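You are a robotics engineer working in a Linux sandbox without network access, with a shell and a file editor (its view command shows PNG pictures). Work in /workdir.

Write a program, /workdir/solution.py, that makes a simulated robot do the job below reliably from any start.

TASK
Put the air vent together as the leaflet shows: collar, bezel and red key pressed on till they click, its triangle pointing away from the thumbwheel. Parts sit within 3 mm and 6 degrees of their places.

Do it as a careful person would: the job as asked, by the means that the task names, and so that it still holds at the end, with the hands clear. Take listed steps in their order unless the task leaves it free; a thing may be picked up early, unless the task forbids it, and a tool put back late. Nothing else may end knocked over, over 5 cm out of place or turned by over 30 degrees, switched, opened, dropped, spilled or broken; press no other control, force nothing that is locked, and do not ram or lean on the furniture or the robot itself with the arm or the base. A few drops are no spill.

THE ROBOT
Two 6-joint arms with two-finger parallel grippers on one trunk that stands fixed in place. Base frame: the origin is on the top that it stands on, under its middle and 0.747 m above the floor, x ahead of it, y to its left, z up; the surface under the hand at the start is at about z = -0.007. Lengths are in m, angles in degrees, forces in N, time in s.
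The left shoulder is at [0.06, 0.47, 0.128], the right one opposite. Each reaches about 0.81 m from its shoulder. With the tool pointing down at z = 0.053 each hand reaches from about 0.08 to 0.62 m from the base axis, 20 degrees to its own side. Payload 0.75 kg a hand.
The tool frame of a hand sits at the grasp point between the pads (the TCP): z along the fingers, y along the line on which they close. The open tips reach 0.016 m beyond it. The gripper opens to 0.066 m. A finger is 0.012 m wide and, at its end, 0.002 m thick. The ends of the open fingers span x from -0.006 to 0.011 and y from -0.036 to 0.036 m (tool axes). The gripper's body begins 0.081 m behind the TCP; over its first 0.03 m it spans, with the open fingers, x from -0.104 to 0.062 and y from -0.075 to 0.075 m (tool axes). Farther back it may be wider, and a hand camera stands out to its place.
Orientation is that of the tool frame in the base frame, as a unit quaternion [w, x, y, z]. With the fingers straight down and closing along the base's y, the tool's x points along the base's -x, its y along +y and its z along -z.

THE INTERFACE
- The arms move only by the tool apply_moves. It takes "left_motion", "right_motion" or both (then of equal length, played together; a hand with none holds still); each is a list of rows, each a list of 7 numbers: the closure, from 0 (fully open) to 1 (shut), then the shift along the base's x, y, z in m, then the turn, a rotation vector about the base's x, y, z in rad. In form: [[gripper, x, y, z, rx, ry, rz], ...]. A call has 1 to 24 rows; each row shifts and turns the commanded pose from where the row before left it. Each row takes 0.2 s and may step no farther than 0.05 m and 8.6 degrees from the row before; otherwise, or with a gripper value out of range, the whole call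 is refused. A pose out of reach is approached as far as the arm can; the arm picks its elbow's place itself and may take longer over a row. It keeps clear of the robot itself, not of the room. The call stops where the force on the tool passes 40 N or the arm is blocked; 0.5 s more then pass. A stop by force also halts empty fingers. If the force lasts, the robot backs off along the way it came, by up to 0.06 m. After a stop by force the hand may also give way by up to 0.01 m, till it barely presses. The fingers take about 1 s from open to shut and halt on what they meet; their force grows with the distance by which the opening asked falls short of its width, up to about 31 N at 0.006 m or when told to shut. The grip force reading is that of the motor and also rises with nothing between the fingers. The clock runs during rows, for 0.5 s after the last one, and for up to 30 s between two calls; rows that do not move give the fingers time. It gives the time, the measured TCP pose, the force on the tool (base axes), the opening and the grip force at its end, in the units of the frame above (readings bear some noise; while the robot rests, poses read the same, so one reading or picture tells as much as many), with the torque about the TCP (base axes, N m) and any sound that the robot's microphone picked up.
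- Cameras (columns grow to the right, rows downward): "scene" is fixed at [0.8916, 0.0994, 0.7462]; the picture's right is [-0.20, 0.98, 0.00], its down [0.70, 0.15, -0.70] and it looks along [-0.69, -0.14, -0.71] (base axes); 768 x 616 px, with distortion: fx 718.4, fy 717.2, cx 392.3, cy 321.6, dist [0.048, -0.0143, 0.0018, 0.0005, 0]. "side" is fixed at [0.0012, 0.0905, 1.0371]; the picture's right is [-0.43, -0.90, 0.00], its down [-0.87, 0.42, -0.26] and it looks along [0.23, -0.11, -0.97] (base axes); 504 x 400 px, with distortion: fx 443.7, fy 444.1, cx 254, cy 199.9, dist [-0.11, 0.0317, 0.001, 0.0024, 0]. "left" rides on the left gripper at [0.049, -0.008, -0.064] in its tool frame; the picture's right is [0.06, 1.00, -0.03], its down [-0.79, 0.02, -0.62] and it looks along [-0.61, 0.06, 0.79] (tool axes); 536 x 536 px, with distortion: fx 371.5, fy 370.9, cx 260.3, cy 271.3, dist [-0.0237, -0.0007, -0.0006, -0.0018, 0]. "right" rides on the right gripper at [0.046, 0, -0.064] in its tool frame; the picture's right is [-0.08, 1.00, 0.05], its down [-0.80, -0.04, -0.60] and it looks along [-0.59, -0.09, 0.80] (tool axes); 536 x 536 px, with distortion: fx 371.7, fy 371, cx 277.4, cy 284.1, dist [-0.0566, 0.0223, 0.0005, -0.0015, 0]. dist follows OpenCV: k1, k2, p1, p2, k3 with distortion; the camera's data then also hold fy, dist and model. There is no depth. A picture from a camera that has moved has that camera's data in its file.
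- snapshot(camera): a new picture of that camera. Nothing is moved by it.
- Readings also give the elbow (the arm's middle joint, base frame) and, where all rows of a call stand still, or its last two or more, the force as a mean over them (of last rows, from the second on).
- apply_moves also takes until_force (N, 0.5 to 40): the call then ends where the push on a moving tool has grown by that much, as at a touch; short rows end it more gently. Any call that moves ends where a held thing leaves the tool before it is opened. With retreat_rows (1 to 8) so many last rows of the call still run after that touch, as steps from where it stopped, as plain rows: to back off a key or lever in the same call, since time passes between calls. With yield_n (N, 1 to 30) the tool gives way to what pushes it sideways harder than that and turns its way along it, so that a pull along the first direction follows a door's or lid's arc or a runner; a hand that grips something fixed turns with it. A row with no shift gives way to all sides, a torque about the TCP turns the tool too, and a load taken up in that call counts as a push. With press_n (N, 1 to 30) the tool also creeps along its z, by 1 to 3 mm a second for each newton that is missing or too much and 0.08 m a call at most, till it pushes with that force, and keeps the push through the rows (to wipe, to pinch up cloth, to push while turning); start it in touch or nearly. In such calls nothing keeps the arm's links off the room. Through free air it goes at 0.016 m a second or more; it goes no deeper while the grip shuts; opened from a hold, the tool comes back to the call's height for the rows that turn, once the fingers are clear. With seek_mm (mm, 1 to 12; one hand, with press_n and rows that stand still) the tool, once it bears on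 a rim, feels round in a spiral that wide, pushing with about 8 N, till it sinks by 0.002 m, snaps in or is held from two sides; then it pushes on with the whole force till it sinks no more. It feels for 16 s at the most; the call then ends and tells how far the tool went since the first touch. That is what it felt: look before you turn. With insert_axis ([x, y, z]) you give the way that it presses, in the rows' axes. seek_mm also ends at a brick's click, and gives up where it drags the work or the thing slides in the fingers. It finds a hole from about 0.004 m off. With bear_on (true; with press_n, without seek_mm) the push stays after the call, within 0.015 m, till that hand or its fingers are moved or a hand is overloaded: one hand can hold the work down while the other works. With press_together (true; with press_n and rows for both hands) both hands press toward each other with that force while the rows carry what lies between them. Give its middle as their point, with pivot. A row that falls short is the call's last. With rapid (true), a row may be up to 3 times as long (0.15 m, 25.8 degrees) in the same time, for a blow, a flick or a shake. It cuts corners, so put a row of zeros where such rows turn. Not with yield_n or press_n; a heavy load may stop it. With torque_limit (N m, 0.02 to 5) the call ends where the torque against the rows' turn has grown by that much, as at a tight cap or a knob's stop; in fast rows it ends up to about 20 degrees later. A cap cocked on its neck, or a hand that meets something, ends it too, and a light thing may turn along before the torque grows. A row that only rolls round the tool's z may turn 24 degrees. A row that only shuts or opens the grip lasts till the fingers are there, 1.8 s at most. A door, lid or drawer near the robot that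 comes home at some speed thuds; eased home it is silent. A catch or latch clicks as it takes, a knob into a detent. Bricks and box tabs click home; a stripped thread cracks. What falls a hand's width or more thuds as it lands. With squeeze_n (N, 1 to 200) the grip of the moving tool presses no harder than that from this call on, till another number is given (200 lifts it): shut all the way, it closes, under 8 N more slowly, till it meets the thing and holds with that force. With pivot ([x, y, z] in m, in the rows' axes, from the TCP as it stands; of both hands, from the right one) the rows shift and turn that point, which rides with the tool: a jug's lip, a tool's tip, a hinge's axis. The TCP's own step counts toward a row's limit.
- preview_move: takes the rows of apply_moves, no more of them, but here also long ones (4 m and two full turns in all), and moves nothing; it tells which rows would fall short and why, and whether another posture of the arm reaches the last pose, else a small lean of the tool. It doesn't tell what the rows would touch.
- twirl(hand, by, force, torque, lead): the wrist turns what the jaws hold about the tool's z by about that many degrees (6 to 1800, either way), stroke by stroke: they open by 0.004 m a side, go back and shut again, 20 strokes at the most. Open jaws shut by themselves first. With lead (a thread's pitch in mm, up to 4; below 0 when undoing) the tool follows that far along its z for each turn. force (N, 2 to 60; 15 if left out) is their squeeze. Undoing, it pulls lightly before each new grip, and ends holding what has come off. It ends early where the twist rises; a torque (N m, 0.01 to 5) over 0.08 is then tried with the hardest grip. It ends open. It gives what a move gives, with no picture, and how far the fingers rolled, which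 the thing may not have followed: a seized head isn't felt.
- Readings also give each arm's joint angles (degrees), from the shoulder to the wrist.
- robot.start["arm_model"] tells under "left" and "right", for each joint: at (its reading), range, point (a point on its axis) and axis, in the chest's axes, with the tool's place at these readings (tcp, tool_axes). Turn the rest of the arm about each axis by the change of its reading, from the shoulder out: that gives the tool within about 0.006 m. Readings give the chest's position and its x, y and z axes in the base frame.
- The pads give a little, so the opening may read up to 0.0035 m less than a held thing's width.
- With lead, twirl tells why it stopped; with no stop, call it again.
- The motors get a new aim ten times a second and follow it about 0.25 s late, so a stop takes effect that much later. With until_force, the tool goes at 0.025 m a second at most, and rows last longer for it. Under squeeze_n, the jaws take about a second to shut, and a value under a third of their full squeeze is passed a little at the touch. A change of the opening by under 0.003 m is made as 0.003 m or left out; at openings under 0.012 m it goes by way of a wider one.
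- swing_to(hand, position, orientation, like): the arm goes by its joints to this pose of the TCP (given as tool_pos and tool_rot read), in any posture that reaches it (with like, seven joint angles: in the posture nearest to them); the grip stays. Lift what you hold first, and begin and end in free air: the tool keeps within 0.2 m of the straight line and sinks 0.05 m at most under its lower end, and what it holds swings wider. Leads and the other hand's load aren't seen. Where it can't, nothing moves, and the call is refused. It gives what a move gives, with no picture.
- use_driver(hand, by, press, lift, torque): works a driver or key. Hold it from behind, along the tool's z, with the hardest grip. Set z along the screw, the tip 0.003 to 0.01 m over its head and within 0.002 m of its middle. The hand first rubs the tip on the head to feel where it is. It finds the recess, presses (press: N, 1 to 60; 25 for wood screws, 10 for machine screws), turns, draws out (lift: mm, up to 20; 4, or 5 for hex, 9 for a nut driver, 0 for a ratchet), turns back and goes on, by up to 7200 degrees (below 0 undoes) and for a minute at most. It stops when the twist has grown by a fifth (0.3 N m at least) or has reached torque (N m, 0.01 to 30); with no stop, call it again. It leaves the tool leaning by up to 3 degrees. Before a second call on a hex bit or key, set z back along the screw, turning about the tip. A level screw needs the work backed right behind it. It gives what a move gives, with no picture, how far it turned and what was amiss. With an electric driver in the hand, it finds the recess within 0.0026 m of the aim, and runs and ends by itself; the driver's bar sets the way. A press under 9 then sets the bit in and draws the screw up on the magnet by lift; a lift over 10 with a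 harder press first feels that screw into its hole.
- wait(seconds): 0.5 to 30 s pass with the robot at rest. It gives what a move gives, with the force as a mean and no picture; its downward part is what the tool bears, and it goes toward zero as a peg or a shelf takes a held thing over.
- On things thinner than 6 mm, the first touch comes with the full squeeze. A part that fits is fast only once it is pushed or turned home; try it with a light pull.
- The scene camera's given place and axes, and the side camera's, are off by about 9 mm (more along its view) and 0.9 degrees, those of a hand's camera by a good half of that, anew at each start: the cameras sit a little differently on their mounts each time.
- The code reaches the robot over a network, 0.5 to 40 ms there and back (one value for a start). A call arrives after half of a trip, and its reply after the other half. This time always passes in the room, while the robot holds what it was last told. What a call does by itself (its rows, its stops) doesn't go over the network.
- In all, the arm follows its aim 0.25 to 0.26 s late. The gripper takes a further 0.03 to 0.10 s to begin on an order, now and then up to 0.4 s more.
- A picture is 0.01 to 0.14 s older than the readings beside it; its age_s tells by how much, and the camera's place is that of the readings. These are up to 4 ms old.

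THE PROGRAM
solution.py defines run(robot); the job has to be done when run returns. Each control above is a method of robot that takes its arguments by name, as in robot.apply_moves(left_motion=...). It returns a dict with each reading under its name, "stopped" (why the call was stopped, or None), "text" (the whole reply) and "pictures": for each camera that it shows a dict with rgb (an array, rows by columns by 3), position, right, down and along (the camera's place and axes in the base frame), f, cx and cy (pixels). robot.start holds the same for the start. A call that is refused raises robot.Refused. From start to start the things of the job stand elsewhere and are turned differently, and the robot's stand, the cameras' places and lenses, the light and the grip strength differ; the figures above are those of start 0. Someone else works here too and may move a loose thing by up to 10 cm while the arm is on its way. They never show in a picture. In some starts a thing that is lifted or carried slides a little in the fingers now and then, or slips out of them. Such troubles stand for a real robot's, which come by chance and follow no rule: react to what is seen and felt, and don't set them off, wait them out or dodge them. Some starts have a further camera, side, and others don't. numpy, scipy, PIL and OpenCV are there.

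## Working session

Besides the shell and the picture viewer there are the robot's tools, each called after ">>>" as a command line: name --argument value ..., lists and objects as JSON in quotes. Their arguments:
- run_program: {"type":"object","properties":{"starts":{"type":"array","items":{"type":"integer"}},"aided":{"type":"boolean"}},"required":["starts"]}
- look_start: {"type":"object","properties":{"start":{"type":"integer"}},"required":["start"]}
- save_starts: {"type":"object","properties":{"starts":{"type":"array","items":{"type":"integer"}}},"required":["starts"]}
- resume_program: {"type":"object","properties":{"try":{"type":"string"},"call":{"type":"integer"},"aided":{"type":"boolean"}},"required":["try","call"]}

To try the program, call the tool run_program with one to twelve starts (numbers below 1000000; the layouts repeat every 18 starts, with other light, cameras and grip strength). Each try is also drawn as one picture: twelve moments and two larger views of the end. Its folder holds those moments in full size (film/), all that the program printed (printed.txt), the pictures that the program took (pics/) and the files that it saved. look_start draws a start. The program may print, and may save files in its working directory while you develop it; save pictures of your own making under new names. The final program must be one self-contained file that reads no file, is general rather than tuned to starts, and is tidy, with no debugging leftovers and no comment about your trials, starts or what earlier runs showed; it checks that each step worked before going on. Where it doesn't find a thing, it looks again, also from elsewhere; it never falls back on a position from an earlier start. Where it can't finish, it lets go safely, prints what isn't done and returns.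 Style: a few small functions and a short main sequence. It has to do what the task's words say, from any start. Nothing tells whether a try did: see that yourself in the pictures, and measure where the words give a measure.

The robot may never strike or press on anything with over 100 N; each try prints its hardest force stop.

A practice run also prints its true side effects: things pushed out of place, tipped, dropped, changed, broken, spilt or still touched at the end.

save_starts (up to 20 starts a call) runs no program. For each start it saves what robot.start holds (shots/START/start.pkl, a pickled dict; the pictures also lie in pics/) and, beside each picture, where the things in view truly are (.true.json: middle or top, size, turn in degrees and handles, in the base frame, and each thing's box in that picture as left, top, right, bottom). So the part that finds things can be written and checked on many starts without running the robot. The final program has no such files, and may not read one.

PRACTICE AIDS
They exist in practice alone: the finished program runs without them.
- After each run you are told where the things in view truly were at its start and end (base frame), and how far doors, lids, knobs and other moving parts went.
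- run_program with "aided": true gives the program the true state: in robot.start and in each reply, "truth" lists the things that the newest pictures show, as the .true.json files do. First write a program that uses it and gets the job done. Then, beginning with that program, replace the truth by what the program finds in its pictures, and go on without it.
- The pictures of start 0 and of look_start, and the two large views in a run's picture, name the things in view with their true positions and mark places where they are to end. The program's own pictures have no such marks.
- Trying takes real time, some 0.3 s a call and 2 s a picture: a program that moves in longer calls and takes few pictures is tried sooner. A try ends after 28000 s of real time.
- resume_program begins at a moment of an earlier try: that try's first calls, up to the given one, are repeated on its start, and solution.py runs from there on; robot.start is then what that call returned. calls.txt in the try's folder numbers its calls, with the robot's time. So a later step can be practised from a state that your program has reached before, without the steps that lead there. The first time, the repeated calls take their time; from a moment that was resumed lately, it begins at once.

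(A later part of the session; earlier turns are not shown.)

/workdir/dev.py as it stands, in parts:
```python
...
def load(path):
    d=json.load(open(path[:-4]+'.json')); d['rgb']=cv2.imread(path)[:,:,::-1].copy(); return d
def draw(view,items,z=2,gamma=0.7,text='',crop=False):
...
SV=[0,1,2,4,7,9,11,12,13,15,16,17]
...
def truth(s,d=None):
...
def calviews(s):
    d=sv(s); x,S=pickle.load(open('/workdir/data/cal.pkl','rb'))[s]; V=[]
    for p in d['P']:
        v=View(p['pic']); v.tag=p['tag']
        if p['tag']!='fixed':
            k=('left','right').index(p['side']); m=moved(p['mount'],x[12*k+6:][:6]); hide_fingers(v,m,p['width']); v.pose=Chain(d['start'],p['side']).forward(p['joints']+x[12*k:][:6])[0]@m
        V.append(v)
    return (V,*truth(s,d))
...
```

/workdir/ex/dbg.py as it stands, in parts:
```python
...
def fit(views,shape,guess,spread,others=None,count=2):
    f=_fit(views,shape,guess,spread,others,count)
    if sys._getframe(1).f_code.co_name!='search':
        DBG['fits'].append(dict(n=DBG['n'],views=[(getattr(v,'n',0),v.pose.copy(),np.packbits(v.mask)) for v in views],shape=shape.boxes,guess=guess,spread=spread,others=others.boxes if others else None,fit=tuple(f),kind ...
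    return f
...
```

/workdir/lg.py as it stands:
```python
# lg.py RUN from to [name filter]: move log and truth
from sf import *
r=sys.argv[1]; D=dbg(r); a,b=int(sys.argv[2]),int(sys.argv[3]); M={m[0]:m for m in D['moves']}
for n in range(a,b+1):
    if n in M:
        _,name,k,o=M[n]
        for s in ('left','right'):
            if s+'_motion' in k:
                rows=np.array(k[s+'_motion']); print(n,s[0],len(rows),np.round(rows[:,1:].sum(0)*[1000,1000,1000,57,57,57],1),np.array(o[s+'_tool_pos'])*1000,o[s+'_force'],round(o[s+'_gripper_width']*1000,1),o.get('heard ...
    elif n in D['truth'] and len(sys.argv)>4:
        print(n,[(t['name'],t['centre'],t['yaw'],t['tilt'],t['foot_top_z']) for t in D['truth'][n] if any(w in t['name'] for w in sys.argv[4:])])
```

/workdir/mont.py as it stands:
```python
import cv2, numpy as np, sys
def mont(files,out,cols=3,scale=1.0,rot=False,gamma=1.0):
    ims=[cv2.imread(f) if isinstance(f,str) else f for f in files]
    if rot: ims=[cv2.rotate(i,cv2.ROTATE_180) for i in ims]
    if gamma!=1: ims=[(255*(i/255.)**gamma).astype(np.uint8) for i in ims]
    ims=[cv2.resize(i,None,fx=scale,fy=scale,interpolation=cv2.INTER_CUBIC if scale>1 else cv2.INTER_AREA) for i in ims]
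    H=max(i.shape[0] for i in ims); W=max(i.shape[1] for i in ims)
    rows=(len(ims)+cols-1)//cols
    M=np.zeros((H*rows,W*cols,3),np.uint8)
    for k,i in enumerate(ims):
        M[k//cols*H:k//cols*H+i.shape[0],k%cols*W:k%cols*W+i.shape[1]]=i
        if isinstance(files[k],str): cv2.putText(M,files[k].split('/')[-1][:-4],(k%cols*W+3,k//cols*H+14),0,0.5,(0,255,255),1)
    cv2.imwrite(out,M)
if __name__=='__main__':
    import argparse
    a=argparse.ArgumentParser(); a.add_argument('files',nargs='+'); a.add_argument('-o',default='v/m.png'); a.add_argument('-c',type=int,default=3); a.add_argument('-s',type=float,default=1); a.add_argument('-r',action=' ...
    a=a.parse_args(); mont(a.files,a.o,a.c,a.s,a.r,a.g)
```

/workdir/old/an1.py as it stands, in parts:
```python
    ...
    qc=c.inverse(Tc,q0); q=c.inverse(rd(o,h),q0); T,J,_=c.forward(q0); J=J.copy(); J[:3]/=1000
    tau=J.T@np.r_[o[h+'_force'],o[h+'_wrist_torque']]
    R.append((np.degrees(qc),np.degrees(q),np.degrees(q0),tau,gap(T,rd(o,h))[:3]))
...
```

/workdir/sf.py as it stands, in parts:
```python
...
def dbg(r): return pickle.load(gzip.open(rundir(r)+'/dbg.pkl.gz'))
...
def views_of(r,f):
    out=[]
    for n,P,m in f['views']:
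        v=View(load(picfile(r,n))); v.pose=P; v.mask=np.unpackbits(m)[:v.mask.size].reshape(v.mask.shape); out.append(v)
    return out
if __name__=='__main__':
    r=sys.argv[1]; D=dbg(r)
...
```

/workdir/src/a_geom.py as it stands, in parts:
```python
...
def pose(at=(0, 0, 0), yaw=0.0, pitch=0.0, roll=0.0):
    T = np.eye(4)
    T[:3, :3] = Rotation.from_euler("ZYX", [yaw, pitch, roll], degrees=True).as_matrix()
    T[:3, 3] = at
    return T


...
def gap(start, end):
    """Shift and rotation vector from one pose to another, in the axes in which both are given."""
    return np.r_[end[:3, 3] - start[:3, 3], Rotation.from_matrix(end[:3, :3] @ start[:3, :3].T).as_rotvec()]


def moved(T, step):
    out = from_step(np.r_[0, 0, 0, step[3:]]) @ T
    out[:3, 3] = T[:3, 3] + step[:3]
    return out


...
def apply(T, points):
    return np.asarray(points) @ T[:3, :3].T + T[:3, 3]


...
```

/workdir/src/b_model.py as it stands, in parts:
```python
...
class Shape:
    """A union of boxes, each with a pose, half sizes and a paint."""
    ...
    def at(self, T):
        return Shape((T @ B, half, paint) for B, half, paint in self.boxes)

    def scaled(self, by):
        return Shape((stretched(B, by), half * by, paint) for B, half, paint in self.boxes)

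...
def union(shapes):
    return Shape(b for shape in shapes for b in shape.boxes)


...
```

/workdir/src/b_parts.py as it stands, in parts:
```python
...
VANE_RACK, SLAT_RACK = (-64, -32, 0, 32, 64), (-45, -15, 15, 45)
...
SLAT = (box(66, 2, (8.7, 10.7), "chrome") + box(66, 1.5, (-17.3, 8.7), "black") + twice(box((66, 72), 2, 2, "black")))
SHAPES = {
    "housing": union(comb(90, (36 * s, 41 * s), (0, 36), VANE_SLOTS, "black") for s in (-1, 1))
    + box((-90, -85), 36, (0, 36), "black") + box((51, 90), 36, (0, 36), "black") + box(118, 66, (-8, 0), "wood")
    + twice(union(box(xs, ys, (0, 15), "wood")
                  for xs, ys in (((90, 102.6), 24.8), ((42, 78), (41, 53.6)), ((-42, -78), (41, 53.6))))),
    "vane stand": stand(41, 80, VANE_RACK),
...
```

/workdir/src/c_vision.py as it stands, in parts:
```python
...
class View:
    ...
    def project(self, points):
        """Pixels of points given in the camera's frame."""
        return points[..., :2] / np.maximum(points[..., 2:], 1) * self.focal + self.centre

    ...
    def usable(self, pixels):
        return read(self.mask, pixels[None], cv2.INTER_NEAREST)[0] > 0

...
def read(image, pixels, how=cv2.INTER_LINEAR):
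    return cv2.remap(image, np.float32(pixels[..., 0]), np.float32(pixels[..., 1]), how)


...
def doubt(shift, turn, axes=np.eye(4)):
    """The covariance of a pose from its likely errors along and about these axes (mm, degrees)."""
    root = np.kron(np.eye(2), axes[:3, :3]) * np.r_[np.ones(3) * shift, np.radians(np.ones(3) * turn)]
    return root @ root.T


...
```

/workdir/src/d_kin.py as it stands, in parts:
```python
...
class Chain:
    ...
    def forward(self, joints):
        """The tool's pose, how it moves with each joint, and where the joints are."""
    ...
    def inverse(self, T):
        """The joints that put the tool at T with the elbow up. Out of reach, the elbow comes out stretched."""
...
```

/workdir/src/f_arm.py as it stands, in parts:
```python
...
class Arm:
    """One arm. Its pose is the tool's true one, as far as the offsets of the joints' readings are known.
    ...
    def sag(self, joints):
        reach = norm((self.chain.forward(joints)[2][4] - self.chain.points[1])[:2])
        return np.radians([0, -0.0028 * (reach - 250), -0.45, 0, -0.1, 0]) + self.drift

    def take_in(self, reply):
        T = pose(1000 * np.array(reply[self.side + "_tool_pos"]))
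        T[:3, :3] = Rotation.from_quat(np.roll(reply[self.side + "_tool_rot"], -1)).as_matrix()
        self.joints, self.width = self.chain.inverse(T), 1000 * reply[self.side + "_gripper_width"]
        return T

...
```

View /workdir/v/f.png

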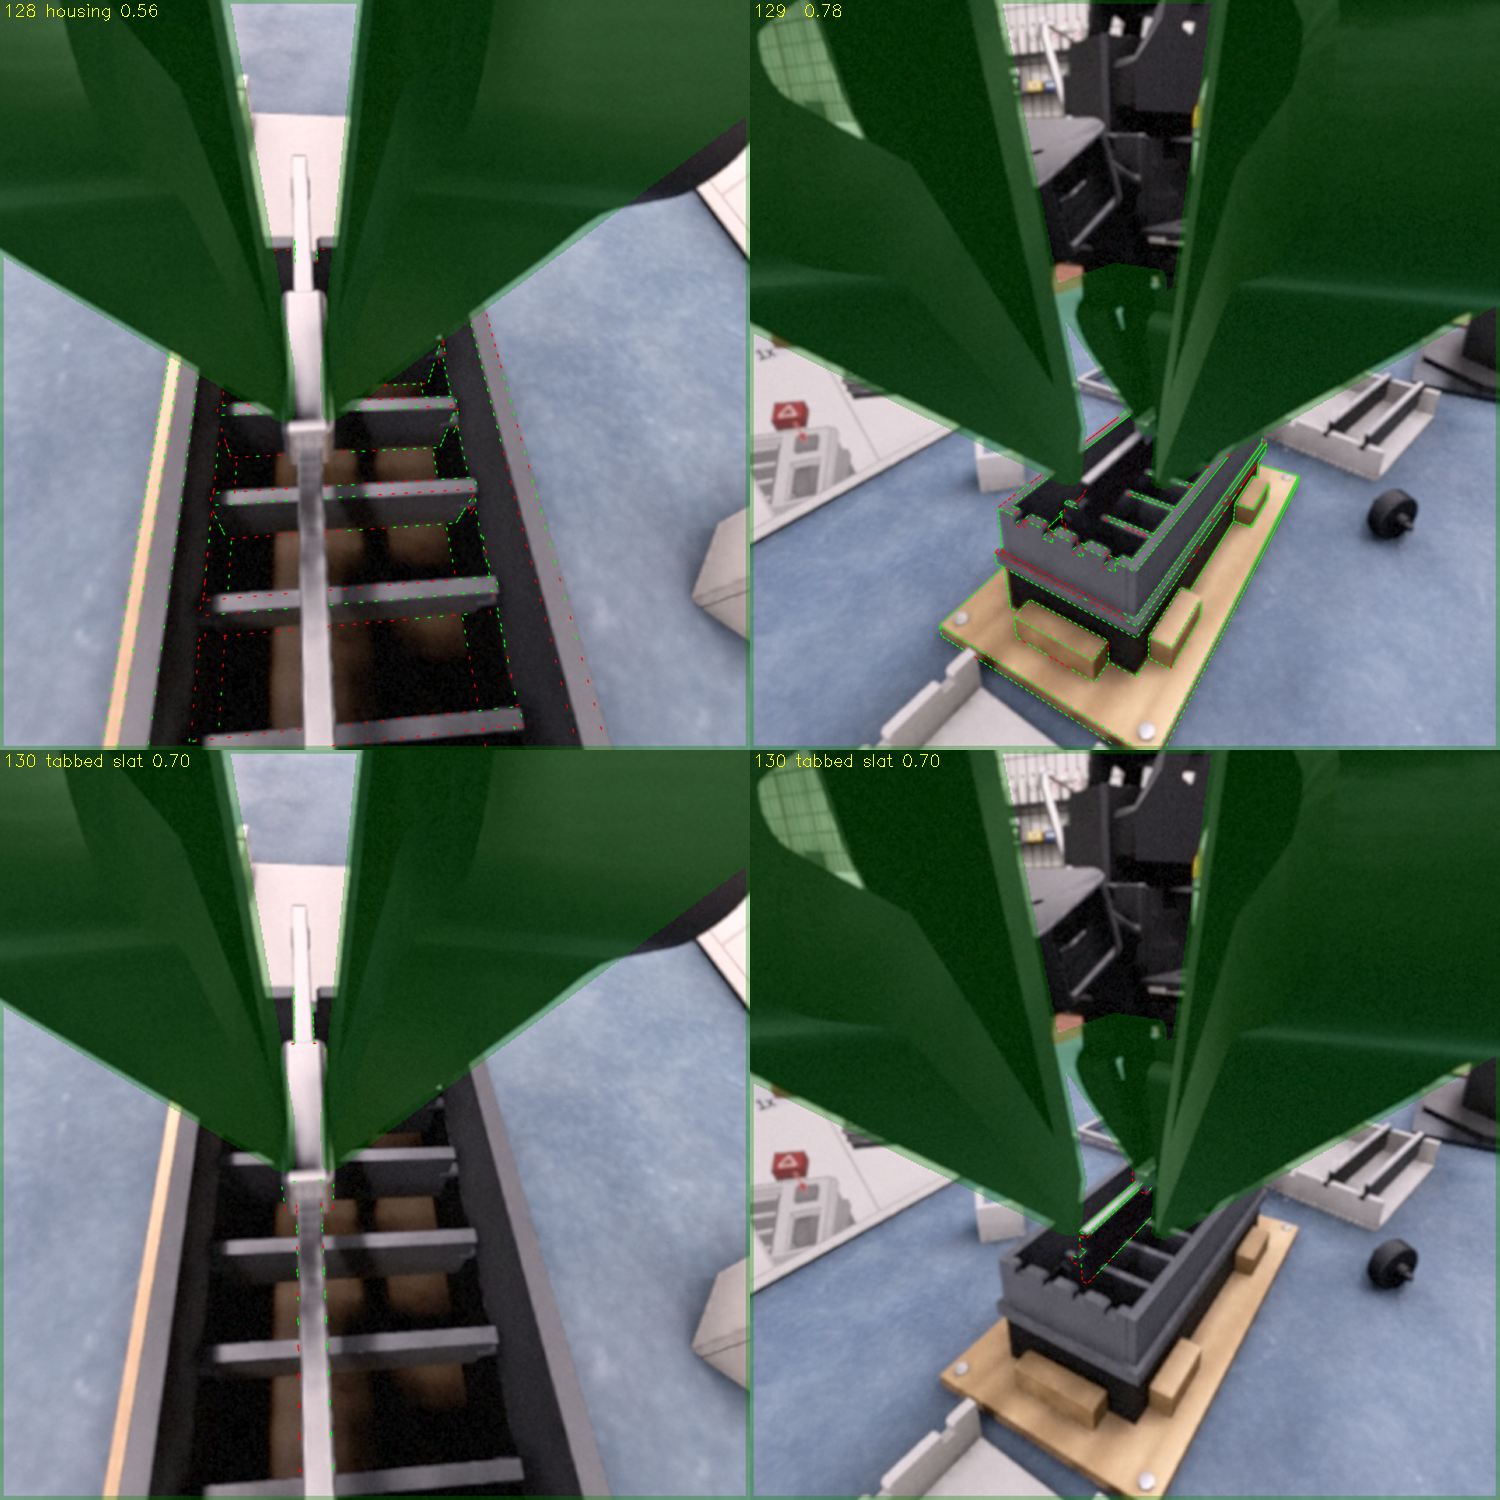

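```bash
cd /workdir && cat > t.py <<'E'
from sf import *
ims=[]
for r in ('011_start0','011_start2','011_start4','011_start7'):
    D=dbg(r); f=next(f for f in D['fits'] if f['kind']=='slat stand'); print(f['fit'][1:])
    for v in views_of(r,f):
        ims.append(draw(v,[(Shape(f['shape']),f['fit'][0],None)],z=1.4,crop=True))
mont(ims,'v/f.png',4)
E
python3 t.py
```

```text
(np.float64(0.7829800598637716), np.float64(1250.0))
(np.float64(0.8676802084225409), np.float64(556.0))
(np.float64(0.8460540806001295), np.float64(545.75))
(np.float64(0.8881514391161672), np.float64(601.5))
```

View /workdir/v/f.png

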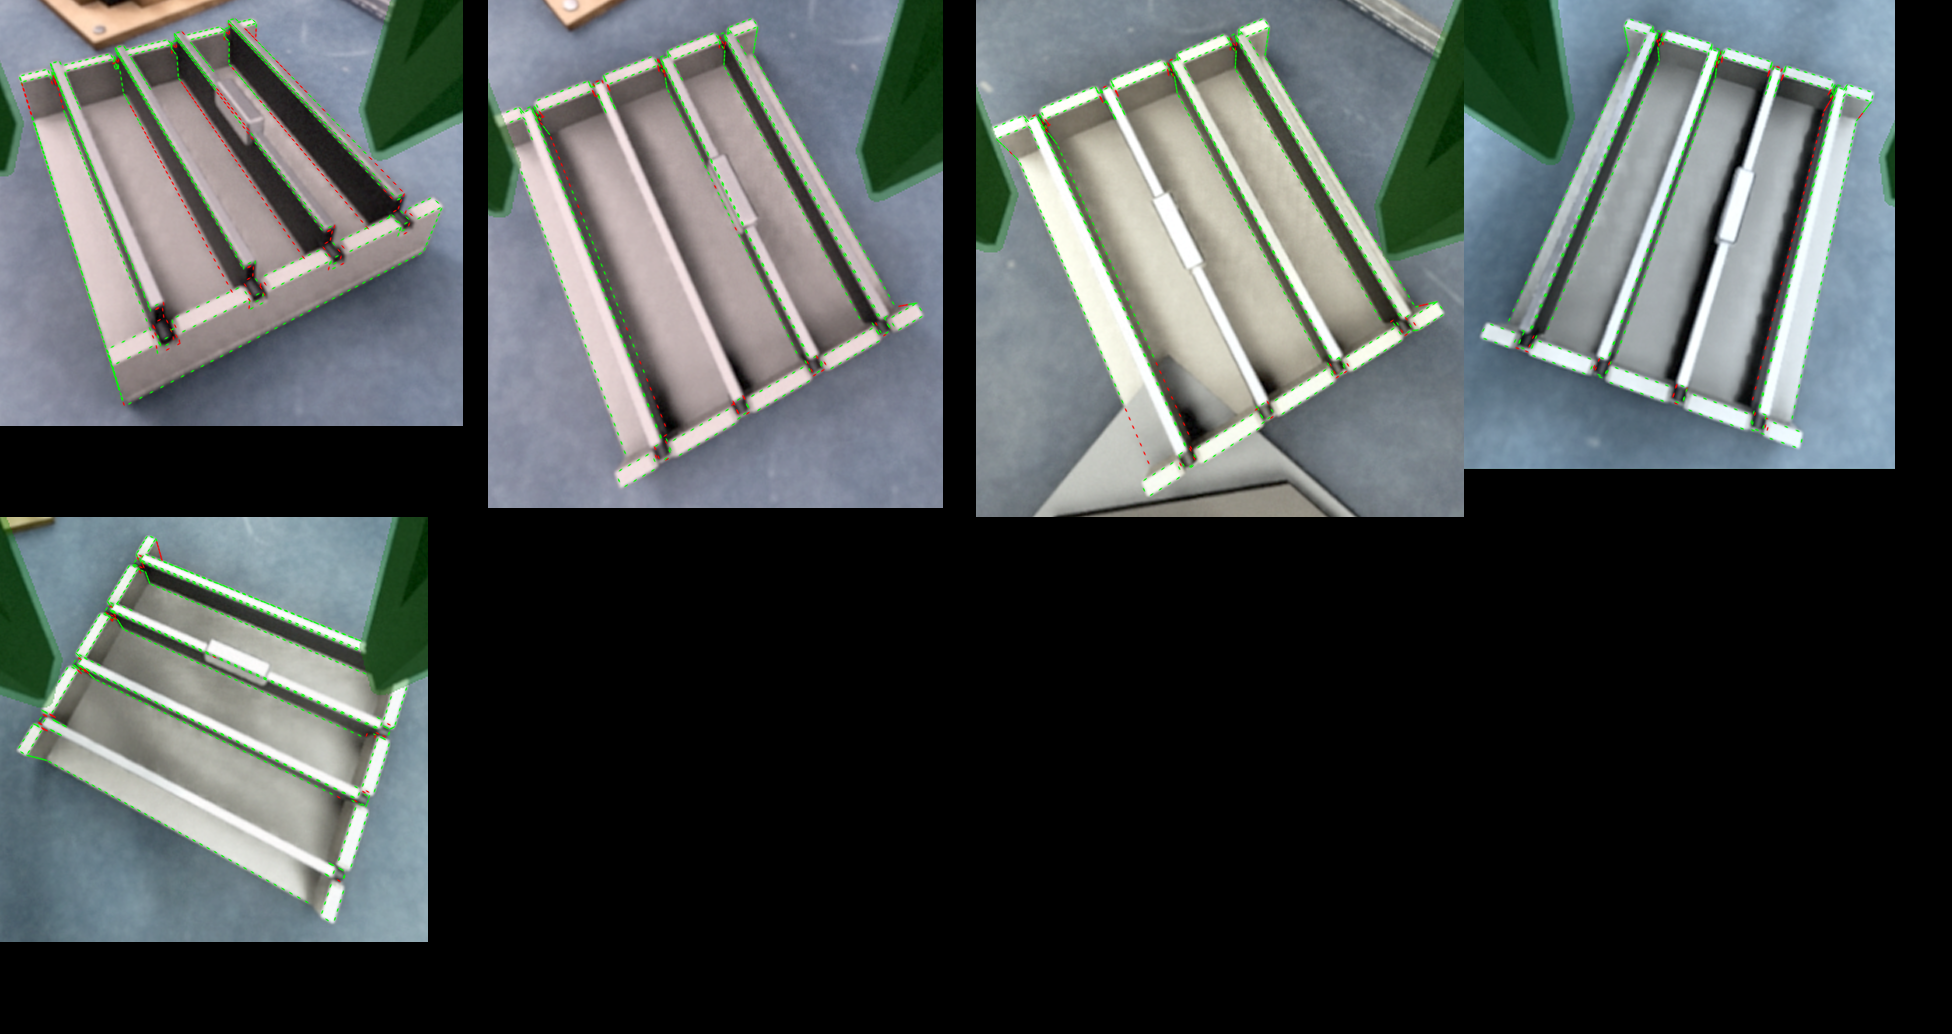

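```bash
cd /workdir && sed -i "s/hide_fingers(v,m,p\['width'\]); v.pose=Chain(d\['start'\],p\['side'\]).forward(p\['joints'\]+x\[12\*k:\]\[:6\])\[0\]@m/tl=Chain(d['start'],p['side']).forward(p['joints']+x[12*k:][:6])[0]; v.pose=tl@m; hide_fingers(v,tl,p['width'])/" dev.py && cat > t.py <<'E'
from sf import *
def tabness(views,T):
    grid=np.array(list(itertools.product((-3,0,3),(9,12,15),np.arange(-24,25,3))))[:,[2,0,1]]
    tot=[]
    for v in views:
        px=v.project(apply(inv(v.pose)@T,grid))
        if v.usable(px).all():
            tot.append(np.abs(np.diff(np.log(read(v.red_blue,px.reshape(9,-1,2)).sum(2)+30))).mean())
    return np.mean(tot) if tot else 0
for r in ('011_start0','011_start2','011_start4','011_start7'):
    D=dbg(r); f=next(f for f in D['fits'] if f['kind']=='slat stand'); sc=Shape(f['shape']).halves.max()/68
    print(sc,np.array([tabness(views_of(r,f),f['fit'][0]@pose((0,y*sc,24.8*sc))) for y in SLAT_RACK])*100)
for s in SV:
    V,T,sc,tz=calviews(s); V=[v for v in V if v.step==2][:8]
    sh=union([SHAPES['slat stand']]+[SLAT.at(pose((0,y,24.8))) for y in SLAT_RACK]).scaled(sc)
    f=max((fit([v],sh,T['slat stand'],doubt((6,6,2),(.5,.5,2))) for v in V),key=lambda f:f.score*min(f.count,300))
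    print(s,np.array([tabness(V,f.pose@pose((0,y*sc,24.8*sc))) for y in SLAT_RACK])*100,(inv(T['slat stand'])@T['tabbed slat'])[1,3].round())
for s in range(18):
    T=truth(s)[0]; print(s,(inv(T['slat stand'])@T['tabbed slat'])[1,3].round() if 'slat stand' in T else None,end='; ')
E
python3 t.py
```

```text
1.0041704 [2.52 7.08 2.47 1.65]
1.0176983 [2.57 3.03 5.35 2.1 ]
0.9337468 [ 3.64  2.82 10.31  1.1 ]
0.982 [2.93 3.26 6.59 1.81]
0 [2.2  2.01 5.56 1.84] 16.0
1 [1.3  4.13 1.71 1.58] -16.0
2 [2.76 4.54 1.84 1.51] -15.0
4 [2.25 2.1  6.04 2.51] 14.0
7 [2.11 6.65 2.81 3.47] -15.0
9 [2.55 5.8  2.64 3.  ] -15.0
11 [1.77 5.9  2.17 2.03] -16.0
12 [2.25 5.04 2.4  2.42] -14.0
13 [2.29 2.21 2.39 5.13] 47.0
15 [3.09 3.64 8.13 3.48] 15.0
16 [2.02 3.4  1.7  1.17] -15.0
17 [1.21 4.26 1.84 2.08] -15.0
0 16.0; 1 None; 2 None; 3 16.0; 4 None; 5 None; 6 None; 7 None; 8 None; 9 None; 10 None; 11 None; 12 None; 13 None; 14 None; 15 15.0; 16 -15.0; 17 -15.0; 
```

```bash
cd /workdir && cat > t.py <<'E'
from sf import *
for r in ('011_start0','011_start2','011_start4','011_start7'):
    D=dbg(r); F=D['fits']; H=[i for i,f in enumerate(F) if f['kind']=='housing']; H0=F[H[0]]['guess']@pose((0,0,35))
    own=np.array([gap(H0,F[i]['fit'][0]@pose((0,0,35)))*[1,1,1,57,57,57] for i in H]); ob=np.array([gap(H0,F[i+1]['fit'][0]@pose((0,0,35)))*[1,1,1,57,57,57] for i in H])
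    print(r); print(' own',own[:25].mean(0),own[:25].std(0),np.abs(own[:25]).max(0)); print(' obs',ob[:25].mean(0),ob[:25].std(0))
    if len(own)>30: print(' own',own[30:].mean(0),own[30:].std(0)); print(' obs',ob[30:].mean(0),ob[30:].std(0))
    fz=np.array([m[3][s+'_force'][2] for m in D['moves'] if m[0]<400 for s in ('left','right') if s+'_motion' in m[2]]); print(np.percentile(fz,[0,1,10,50,90,97,99,100]))
E
python3 t.py; python3 lg.py 011_start2 383 440 | cut -c1-120 | head -60
```

```text
011_start0
 own [ 0.2  -0.13 -0.2   0.07 -0.2  -0.32] [0.31 0.47 0.33 0.28 0.18 0.16] [0.84 0.91 0.79 0.62 0.62 0.63]
 obs [ 0.52 -0.07  0.05  0.12 -0.2  -0.01] [0.19 0.16 0.22 0.08 0.1  0.07]
 own [ 0.3  -0.12  0.22 -0.09  0.17  0.04] [0.4  0.75 0.61 0.45 0.57 0.2 ]
 obs [ 0.41  0.9   0.86 -0.34  0.64  0.09] [0.16 0.45 0.74 0.22 0.17 0.06]
[-9.4  -7.8  -6.06 -0.5   4.7   5.3   5.5   6.3 ]
011_start2
 own [-0.2   0.06  0.33 -0.18  0.24 -0.01] [0.35 0.44 0.41 0.25 0.31 0.11] [0.78 1.29 1.25 0.57 0.93 0.27]
 obs [ 0.07 -0.09  0.49  0.    0.13 -0.02] [0.26 0.27 0.17 0.08 0.14 0.03]
[-9.2 -8.3 -6.5  0.2  5.   5.5  5.9  7.5]
011_start4
 own [ 0.1   0.62 -0.02 -0.38  0.18 -0.04] [0.33 0.32 0.34 0.3  0.29 0.16] [0.69 1.08 0.76 0.86 0.61 0.36]
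 obs [ 0.14  0.3   0.04 -0.3   0.56 -0.22] [0.13 0.23 0.15 0.05 0.11 0.05]
[-9.7  -9.4  -7.6  -0.3   5.66  6.38  6.7  10.2 ]
011_start7
 own [ 0.3   0.78  0.13 -0.31  0.04 -0.05] [0.17 0.34 0.31 0.3  0.24 0.08] [0.7  1.38 0.95 0.88 0.51 0.22]
 obs [ 0.74  0.9  -0.72 -0.07  0.03 -0.03] [0.41 0.29 0.33 0.12 0.12 0.04]
[-9.   -8.3  -5.77 -0.35  5.    5.9  11.08 15.5 ]
383 l 1 [ 0.3 -0.7 -2.9  0.6 -0.3  4.9] [243.2 -92.2  79.2] [-4.9, 23.9, -2.9] 2.4  
384 l 1 [ 2.1  0.2 -3.3  0.7 -0.1  4.9] [244.9 -93.9  75.7] [-0.3, 3.4, 0.9] 2.4  
385 l 1 [-2.6  6.5 -5.   0.8 -0.5  4.6] [243.8 -85.7  63.8] [-0.5, 3.5, -1.3] 2.4  
386 l 1 [ 1.1  0.9  2.2  0.1  0.1 -0.2] [243.6 -86.3  73.8] [-1.2, 9.0, 1.6] 2.4  
387 l 1 [-0.6  2.7 -7.7  1.4  0.3  0. ] [243.  -83.9  68.1] [-1.8, 7.1, 1.7] 2.4  
388 l 1 [-0.2 -3.  12.9 -1.9 -0.1  0.1] [243.2 -83.9  66.6] [-0.1, 1.7, -2.7] 2.4  
389 l 1 [ -0.4   1.5 -14.1   1.5   0.4  -0.1] [242.5 -83.4  54.9] [2.9, -14.8, -2.4] 2.4  
390 l 1 [ 0.8  2.2 -1.1  0.9 -0.4 -0.1] [241.9 -82.8  55.2] [1.2, -3.3, -3.4] 2.4  
391 l 1 [ 2.1  0.8  0.2  0.1  0.1 -0. ] [241.9 -82.7  55.2] [-0.7, 5.3, -4.4] 2.4  
394 l 1 [ -1.7   0.8 -11.3   1.6   0.1  -1.1] [242.2 -82.7  57.1] [-0.2, 2.4, 2.1] 2.4  
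395 l 1 [ 0.8 -0.7  3.4 -1.1  0.5  0.9] [242.6 -82.1  52.6] [3.0, -19.2, 4.4] 2.4  
396 l 1 [-0.8 -1.5  4.2 -0.7 -0.4  0.2] [242.4 -83.1  60.9] [-0.9, 8.7, 0.8] 2.4  
397 l 1 [ 0.3 -4.6 18.8 -2.9 -0.2  0.3] [242.2 -86.1  63.5] [1.4, -13.0, -3.6] 2.4  
398 l 1 [  0.2   3.6 -14.5   2.2   0.1  -0. ] [242.  -84.1  64.5] [-3.5, 13.2, 0.9] 2.4  
399 l 1 [-0.4 -0.1 -0.2  0.   0.1 -0.1] [242.  -84.4  65. ] [0.3, -4.0, 2.7] 2.4  
400 l 1 [ 0.5  0.2  0.2  0.1 -0.2 -0.1] [242.  -84.1  65.4] [-1.8, 11.0, 1.1] 2.4  
401 l 1 [-0.4 -0.1 -0.2 -0.1  0.1  0.1] [242.  -84.   65.4] [-1.8, 11.6, 0.6] 2.4  
402 l 1 [ 0.1 -0.   0.1  0.1 -0.  -0.2] [242.5 -84.5  64.7] [-2.1, 8.2, 0.9] 2.4  
403 l 1 [ 0.1 -3.  13.6 -2.  -0.1  0.2] [242.9 -85.7  65.2] [0.3, -2.1, -3.0] 2.4  
404 l 1 [  0.    0.2 -21.6   1.5   0.4  -0. ] [243.2 -86.7  57. ] [-1.8, 9.0, 1.6] 2.4  
405 l 1 [-0.6 -0.1 -5.6  0.1  0.2  0.3] [243.2 -88.2  54.7] [-0.5, -2.4, 4.1] 2.4  
406 l 1 [ 0.  -0.2 -0.1  0.   0.  -0.1] [243.3 -88.2  54.2] [1.2, -9.7, 6.0] 2.4  
407 l 1 [ 0.3  0.3  0.1  0.1 -0.1 -0.2] [243.  -87.7  54.1] [2.3, -14.0, 7.7] 2.4  
408 l 1 [ 0.6  0.1  0.2  0.2 -0.3 -0.3] [243.2 -87.2  54.2] [-1.7, 13.2, 2.1] 2.4  
409 l 1 [-0.5 -0.1 -0.2 -0.   0.2 -0.1] [243.4 -87.4  54.2] [0.4, -7.1, 7.4] 2.4  
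410 l 1 [-0.7  0.1 -0.4 -0.1  0.2  0.2] [243.4 -87.4  54.1] [1.3, -12.3, 7.3] 2.4  
411 l 1 [ 0.5 -0.1  0.3  0.1 -0.1 -0.2] [243.4 -87.5  54.2] [-2.1, 12.3, 2.9] 2.4  
414 l 1 [ 0.8  1.7 -1.9  0.8 -0.2 -0.3] [243.1 -86.6  54.2] [-2.1, 12.0, 3.8] 2.4  
415 l 1 [ 0.9 -1.1  1.7 -1.   0.4  0.9] [243.  -86.9  54.1] [-2.0, 8.4, 1.5] 2.4  
416 l 1 [-0.3 -0.2  0.4  0.3 -0.5 -0.4] [243.3 -87.1  54.1] [-3.1, 12.5, 1.9] 2.4  
417 l 1 [ 0.2  0.   0.1  0.  -0.1  0. ] [243.4 -87.1  54.1] [-2.5, 12.5, 3.0] 2.4  
418 l 1 [ 0.7  0.2 -0.4 -0.2  0.6  0.2] [243.3 -87.   54. ] [0.9, -13.8, 7.8] 2.4  
419 l 1 [-0.4 -0.1  0.3  0.2 -0.5 -0.2] [243.3 -87.   54. ] [-1.1, 4.4, 4.7] 2.4  
420 l 1 [ 0.2  0.1  0.1  0.  -0.1  0. ] [243.3 -87.   54. ] [-1.9, 4.7, 4.7] 2.4  
421 l 1 [ 0.2  0.1  0.1  0.  -0.1  0. ] [243.5 -86.8  54.1] [-1.3, 13.1, 1.1] 2.4  
422 l 1 [-0.4  1.1  6.6  0.2  0.3 -5.6] [243.2 -86.1  54. ] [2.7, -25.5, 4.5] 2.4  
423 l 1 [ 0.1 -1.4  1.6 -0.9 -0.4 -4.6] [244.5 -85.7  54.1] [4.2, -24.8, 3.8] 2.4  
424 l 1 [-0.3 -2.   2.2 -0.9  0.  -4.5] [245.5 -87.2  54.3] [3.2, -25.0, 3.8] 2.4  
425 l 1 [ 0.8 -1.1  2.7 -1.   0.2 -4.6] [245.3 -88.8  52.7] [5.1, -27.5, -0.3] 2.4  
426 l 1 [-3.1 -1.3  2.8 -0.6 -0.2  0.1] [244.5 -88.6  52.4] [6.0, -26.4, -0.7] 2.4  
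427 l 1 [ 0.1 -2.1  7.5 -0.7 -0.1  0.3] [244.2 -88.4  55. ] [0.1, -1.1, -5.9] 2.4  
428 l 1 [ 1.  -1.5  1.7 -0.7  0.3 -0.1] [243.6 -89.8  57.3] [0.8, -2.9, -5.4] 2.4  
429 l 1 [-1.1  2.6 -3.8  1.  -0.5 -0.3] [244.2 -89.8  57.8] [6.1, -28.4, -1.2] 2.4  
430 l 1 [ 0.6 -0.5  2.6 -0.4  0.4  0.3] [244.2 -88.9  59.2] [-0.3, 3.2, -6.1] 2.4  
431 l 1 [-0.2 -0.5 -7.1  0.4  0.2 -0.1] [243.9 -90.7  59.8] [0.1, 2.8, -2.7] 2.4  
434 l 1 [ 1.   3.9  4.4  0.4 -0.5  0.1] [245.  -87.7  57.5] [5.5, -27.5, -1.5] 2.4  
435 l 1 [-0.8 -3.4  2.8 -1.1  0.3 -0.1] [243.9 -90.4  61. ] [4.6, -26.1, -1.8] 2.4  
436 l 1 [  0.6   3.4 -15.    2.   -0.    0. ] [243.7 -87.8  61.2] [-4.0, 22.1, -1.4] 2.4  
437 l 1 [ 0.6 -3.3  1.6 -0.9 -0.2  0.3] [244.3 -90.4  62. ] [-4.6, 22.7, -1.1] 2.4  
438 l 1 [-0.5  3.   1.1  0.5  0.1 -0.3] [244.1 -88.4  57.9] [2.0, -15.4, 2.3] 2.4  
439 l 1 [ 0.7 -1.7  2.  -0.5 -0.2 -0. ] [244.5 -89.   58. ] [-0.5, 0.8, -0.3] 2.4  
440 l 1 [-1.3  0.7  7.5 -0.4  0.3  0.3] [243.2 -87.6  57.5] [-1.1, 4.8, -5.3] 2.4  
```

```bash
cd /workdir && cat > ctl.py <<'E'
from sf import *
def ctl(r):
    D=dbg(r); s=int(r.split('start')[1]); 
    st=D.get('start') or pickle.load(open(f'/workdir/shots/{s}/start.pkl','rb')); out={}
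    class R: start=st
    for side in ('left','right'):
        a=Arm(R,side); T=a.chain.forward(a.aim)[0]; L=[]
        for n,name,k,o in D['moves']:
            if side+'_motion' not in k: continue
            if o['stopped']: break
            q0=a.joints.copy(); a0=a.chain.inverse(T); rows=np.array(k[side+'_motion'])
            for row in rows: T=moved(T,row[1:]*[1000,1000,1000,1,1,1])
            a.take_in(o); J=a.chain.forward(a.joints)[1]
            tau=J[:3].T@np.array(o[side+'_force'])/1000+J[3:].T@np.array(o[side+'_wrist_torque'])
            L.append(np.r_[n,len(rows),np.degrees(np.r_[q0,a.joints,a0,a.chain.inverse(T)]),tau,norm(rows[-1,1:4])*1000])
        out[side]=np.array(L)
    return out
if __name__=='__main__':
    import itertools
    W=1500; im=np.full((1500,1800,3),255,np.uint8)
    def plot(i,j,x,y,xr,yr,t,col=(0,0,0)):
        cv2.rectangle(im,(j*300,i*300),(j*300+300,i*300+300),(0,0,0)); cv2.line(im,(j*300+150,i*300),(j*300+150,i*300+300),(200,200,200)); cv2.line(im,(j*300,i*300+150),(j*300+300,i*300+150),(200,200,200))
        cv2.putText(im,f'{t} {xr} {yr}',(j*300+3,i*300+14),0,.45,(0,0,200))
        for a,b in zip(x,y): cv2.circle(im,(int(j*300+150+148*np.clip(a/xr,-1,1)),int(i*300+150-148*np.clip(b/yr,-1,1))),1,col,-1)
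    for r,col in zip(('011_start0','011_start2','011_start4','011_start7'),((0,0,0),(255,0,0),(0,150,0),(0,0,255))):
      for side,L in ctl(r).items():
        L=L[(L[:,1]==1)&(L[:,0]<400)]
        if len(L)<30: continue
        q0,q1,a0,a1,tau=[L[:,2+6*k:8+6*k] for k in range(5)]
        for j in range(6):
            e=(a1-q1)[:,j]; m=np.median(e); R=[.6,2,1.5,1,1,1][j]
            plot(0,j,e,tau[:,j],R,[.5,6,5,.3,.5,.2][j],f'j{j} tau vs aim-q',col)
            plot(1,j,(a1-q0)[:,j]-m,(q1-q0)[:,j],R*1.5,R*1.5,'move vs aim-q0',col)
            plot(2,j,(a1-a0)[:,j],e-m,R*1.5,R,'aim-q vs daim',col)
            plot(3,j,q1[:,2]-70,e,50,R,'aim-q vs elbow',col)
            plot(4,j,(q1-q0)[:,j],e-m,R*1.5,R,'aim-q vs move',col)
            print(r,side,j,np.polyfit(np.radians(e),tau[:,j],1),end=' | ') if j in(1,2) else 0
        print()
    cv2.imwrite('v/f.png',im)
E
python3 ctl.py
```

```text
011_start0 left 1 [-53.8   -0.41] | 011_start0 left 2 [-156.62   -1.56] | 
011_start2 left 1 [-44.22  -0.47] | 011_start2 left 2 [-43.28  -0.74] | 
011_start4 right 1 [-60.45  -0.1 ] | 011_start4 right 2 [-161.69   -3.56] | 
011_start7 right 1 [-61.62  -0.55] | 011_start7 right 2 [-163.23   -3.13] | 
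```

View /workdir/v/f.png

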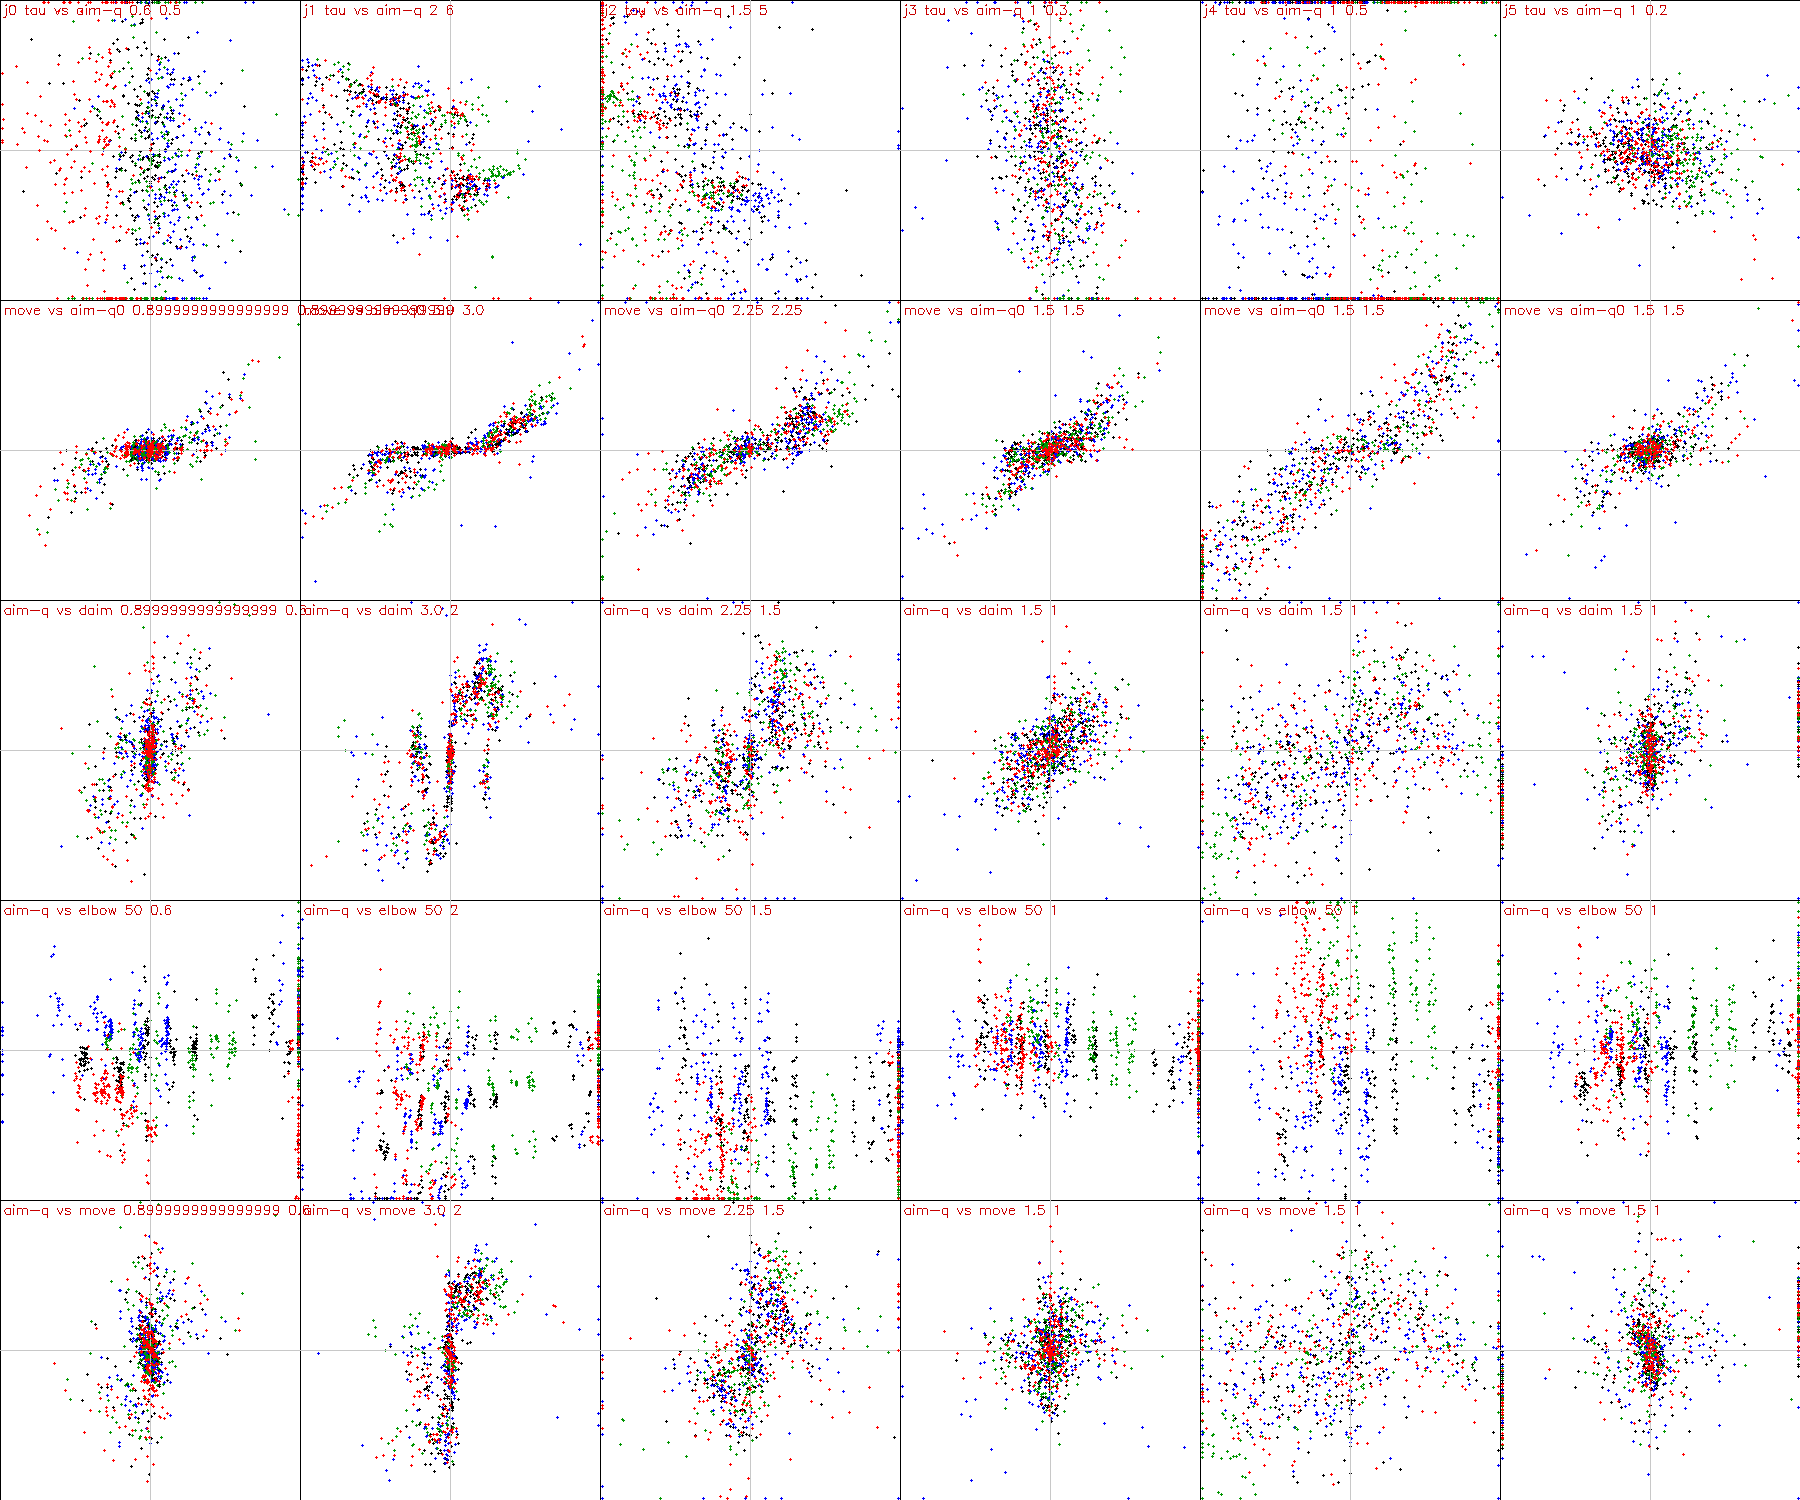

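```bash
cd /workdir && cat > t.py <<'E'
from ctl import *
for r in ('011_start0','011_start2','011_start4','011_start7'):
    D=dbg(r); M={m[0]:m for m in D['moves']}; st=pickle.load(open(f'/workdir/shots/{r.split("start")[1]}/start.pkl','rb'))
    for side,L in ctl(r).items():
        if len(L)<200: continue
        class R: start=st
        a=Arm(R,side)
        qr=np.array([np.array(M[int(n)][3][side+'_joint angles'])[a.chain.used] for n in L[:,0]])
        d=L[:,8:14]-qr; print(r,side,'ik-read',d.mean(0),d.std(0),np.diff(d,axis=0).std(0)/1.41)
        g=np.array([gap(a.chain.forward(np.radians(x))[0],a.chain.forward(np.radians(y))[0])*[1,1,1,57,57,57] for x,y in zip(qr,L[:,8:14])]); print('  cart',g.mean(0),g.std(0))
        c=np.array([gap(a.chain.forward(np.radians(l[8:14])+a.sag(np.radians(l[8:14])))[0],a.chain.forward(np.radians(l[20:26]))[0])*[1,1,1,57,57,57] for l in L])
        for i in range(0,len(c)-20,40): print('   ',int(L[i,0]),c[i:i+40].mean(0))
E
python3 t.py
```

```text
011_start0 left ik-read [ 0.03 -0.04  0.02 -0.02  0.    0.08] [0.04 0.05 0.08 0.06 0.08 0.07] [0.03 0.05 0.07 0.05 0.07 0.06]
  cart [-0.17  0.    0.21  0.   -0.02  0.05] [0.28 0.22 0.31 0.07 0.07 0.06]
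    2 [ 0.11 -0.75  0.68 -0.13 -0.11 -0.04]
    91 [ 0.26 -0.82  0.71 -0.11 -0.17 -0.07]
    141 [ 0.32 -0.44 -0.25 -0.08 -0.04  0.02]
    196 [ 0.55 -0.96  0.44 -0.22 -0.19 -0.06]
    245 [ 0.48  0.07  0.66 -0.11 -0.12  0.03]
    298 [ 0.99 -0.01  1.21 -0.15 -0.1  -0.07]
    346 [ 0.43 -0.63  3.42 -0.56 -0.25 -0.2 ]
    395 [ 0.78 -0.34  0.36 -0.15 -0.15 -0.21]
    448 [-0.95  1.02 -6.19  0.55  0.24 -0.44]
011_start0 right ik-read [ 0.02 -0.04  0.05  0.02 -0.05  0.07] [0.04 0.06 0.09 0.06 0.09 0.06] [0.03 0.05 0.07 0.05 0.08 0.06]
  cart [-0.2   0.1   0.08  0.04 -0.01 -0.05] [0.25 0.23 0.28 0.07 0.06 0.06]
    1 [-0.33 -0.54  0.5   0.26 -0.2  -0.09]
    488 [-0.88  0.02 -6.16 -0.3   0.26  0.02]
    537 [-0.24  0.95  1.24  0.4  -0.14 -0.05]
    586 [-0.47  0.89  0.7   0.27 -0.12  0.03]
    639 [-0.38 -0.06 -1.17  0.14 -0.06 -0.1 ]
    687 [ 0.02  0.01  1.11  0.36 -0.24  0.02]
    740 [-0.17 -0.6  -3.48 -0.12  0.25 -0.1 ]
    789 [-0.28  0.94  1.79  0.47 -0.23  0.  ]
    838 [-1.08  0.05 -6.68 -0.37  0.36  0.06]
011_start2 left ik-read [ 0.    0.08 -0.11  0.03  0.02  0.02] [0.04 0.21 0.42 0.06 0.22 0.11] [0.03 0.18 0.37 0.06 0.19 0.1 ]
  cart [-0.05 -0.22 -0.17 -0.02  0.02  0.04] [0.31 0.21 0.31 0.07 0.06 0.06]
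    2 [-0.04 -0.14  0.24 -0.21 -0.12 -0.06]
    89 [-0.57 -0.53 -0.8  -0.09 -0.   -0.12]
    137 [-0.13 -0.34  0.98 -0.18 -0.14 -0.1 ]
    186 [-0.55 -0.56  0.11 -0.18 -0.08 -0.09]
    237 [-0.87 -0.71  0.65 -0.22 -0.   -0.  ]
    285 [-1.13 -0.38  1.39 -0.19 -0.12 -0.13]
    336 [-0.73 -0.33  0.13 -0.16 -0.14 -0.05]
    387 [ 1.11 -0.01 -1.25  0.1  -0.05  0.1 ]
    431 [-0.12 -0.73  0.54 -0.22 -0.08  0.02]
    484 [-0.78  1.31 -8.78  0.88  0.32  0.13]
011_start4 right ik-read [-0.03 -0.04  0.06 -0.02 -0.05  0.02] [0.05 0.05 0.07 0.06 0.07 0.08] [0.04 0.05 0.06 0.05 0.07 0.07]
  cart [ 0.17 -0.18 -0.03  0.01 -0.04 -0.05] [0.26 0.22 0.27 0.07 0.06 0.07]
    1 [ 0.5   0.78 -0.64 -0.09  0.08 -0.02]
    88 [-0.01  1.36  1.68  0.09  0.21 -0.2 ]
    138 [ 0.79  1.84  1.93 -0.04  0.16 -0.04]
    189 [ 0.71  1.75  2.55  0.09  0.01 -0.14]
    242 [ 0.39  1.58  1.25 -0.09  0.05 -0.12]
    295 [ 0.42  1.17  1.29 -0.04  0.01 -0.11]
011_start7 right ik-read [ 0.    0.01  0.    0.01 -0.02  0.05] [0.04 0.06 0.1  0.07 0.09 0.07] [0.03 0.05 0.09 0.06 0.08 0.06]
  cart [-0.01  0.04 -0.15  0.    0.   -0.04] [0.28 0.22 0.31 0.06 0.07 0.06]
    1 [ 0.82  0.48  1.89  0.21 -0.07 -0.17]
    89 [ 0.34  0.73 -2.12  0.02  0.15 -0.27]
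    139 [ 1.86  0.77  2.25  0.2  -0.11 -0.22]
    186 [ 1.57  1.14  1.73  0.22 -0.09 -0.18]
    237 [ 2.1   1.29  4.07  0.27 -0.05 -0.12]
    287 [ 3.27  0.12  2.28  0.13 -0.13 -0.17]
    338 [ 2.96 -0.02  2.27  0.18 -0.09 -0.17]
```

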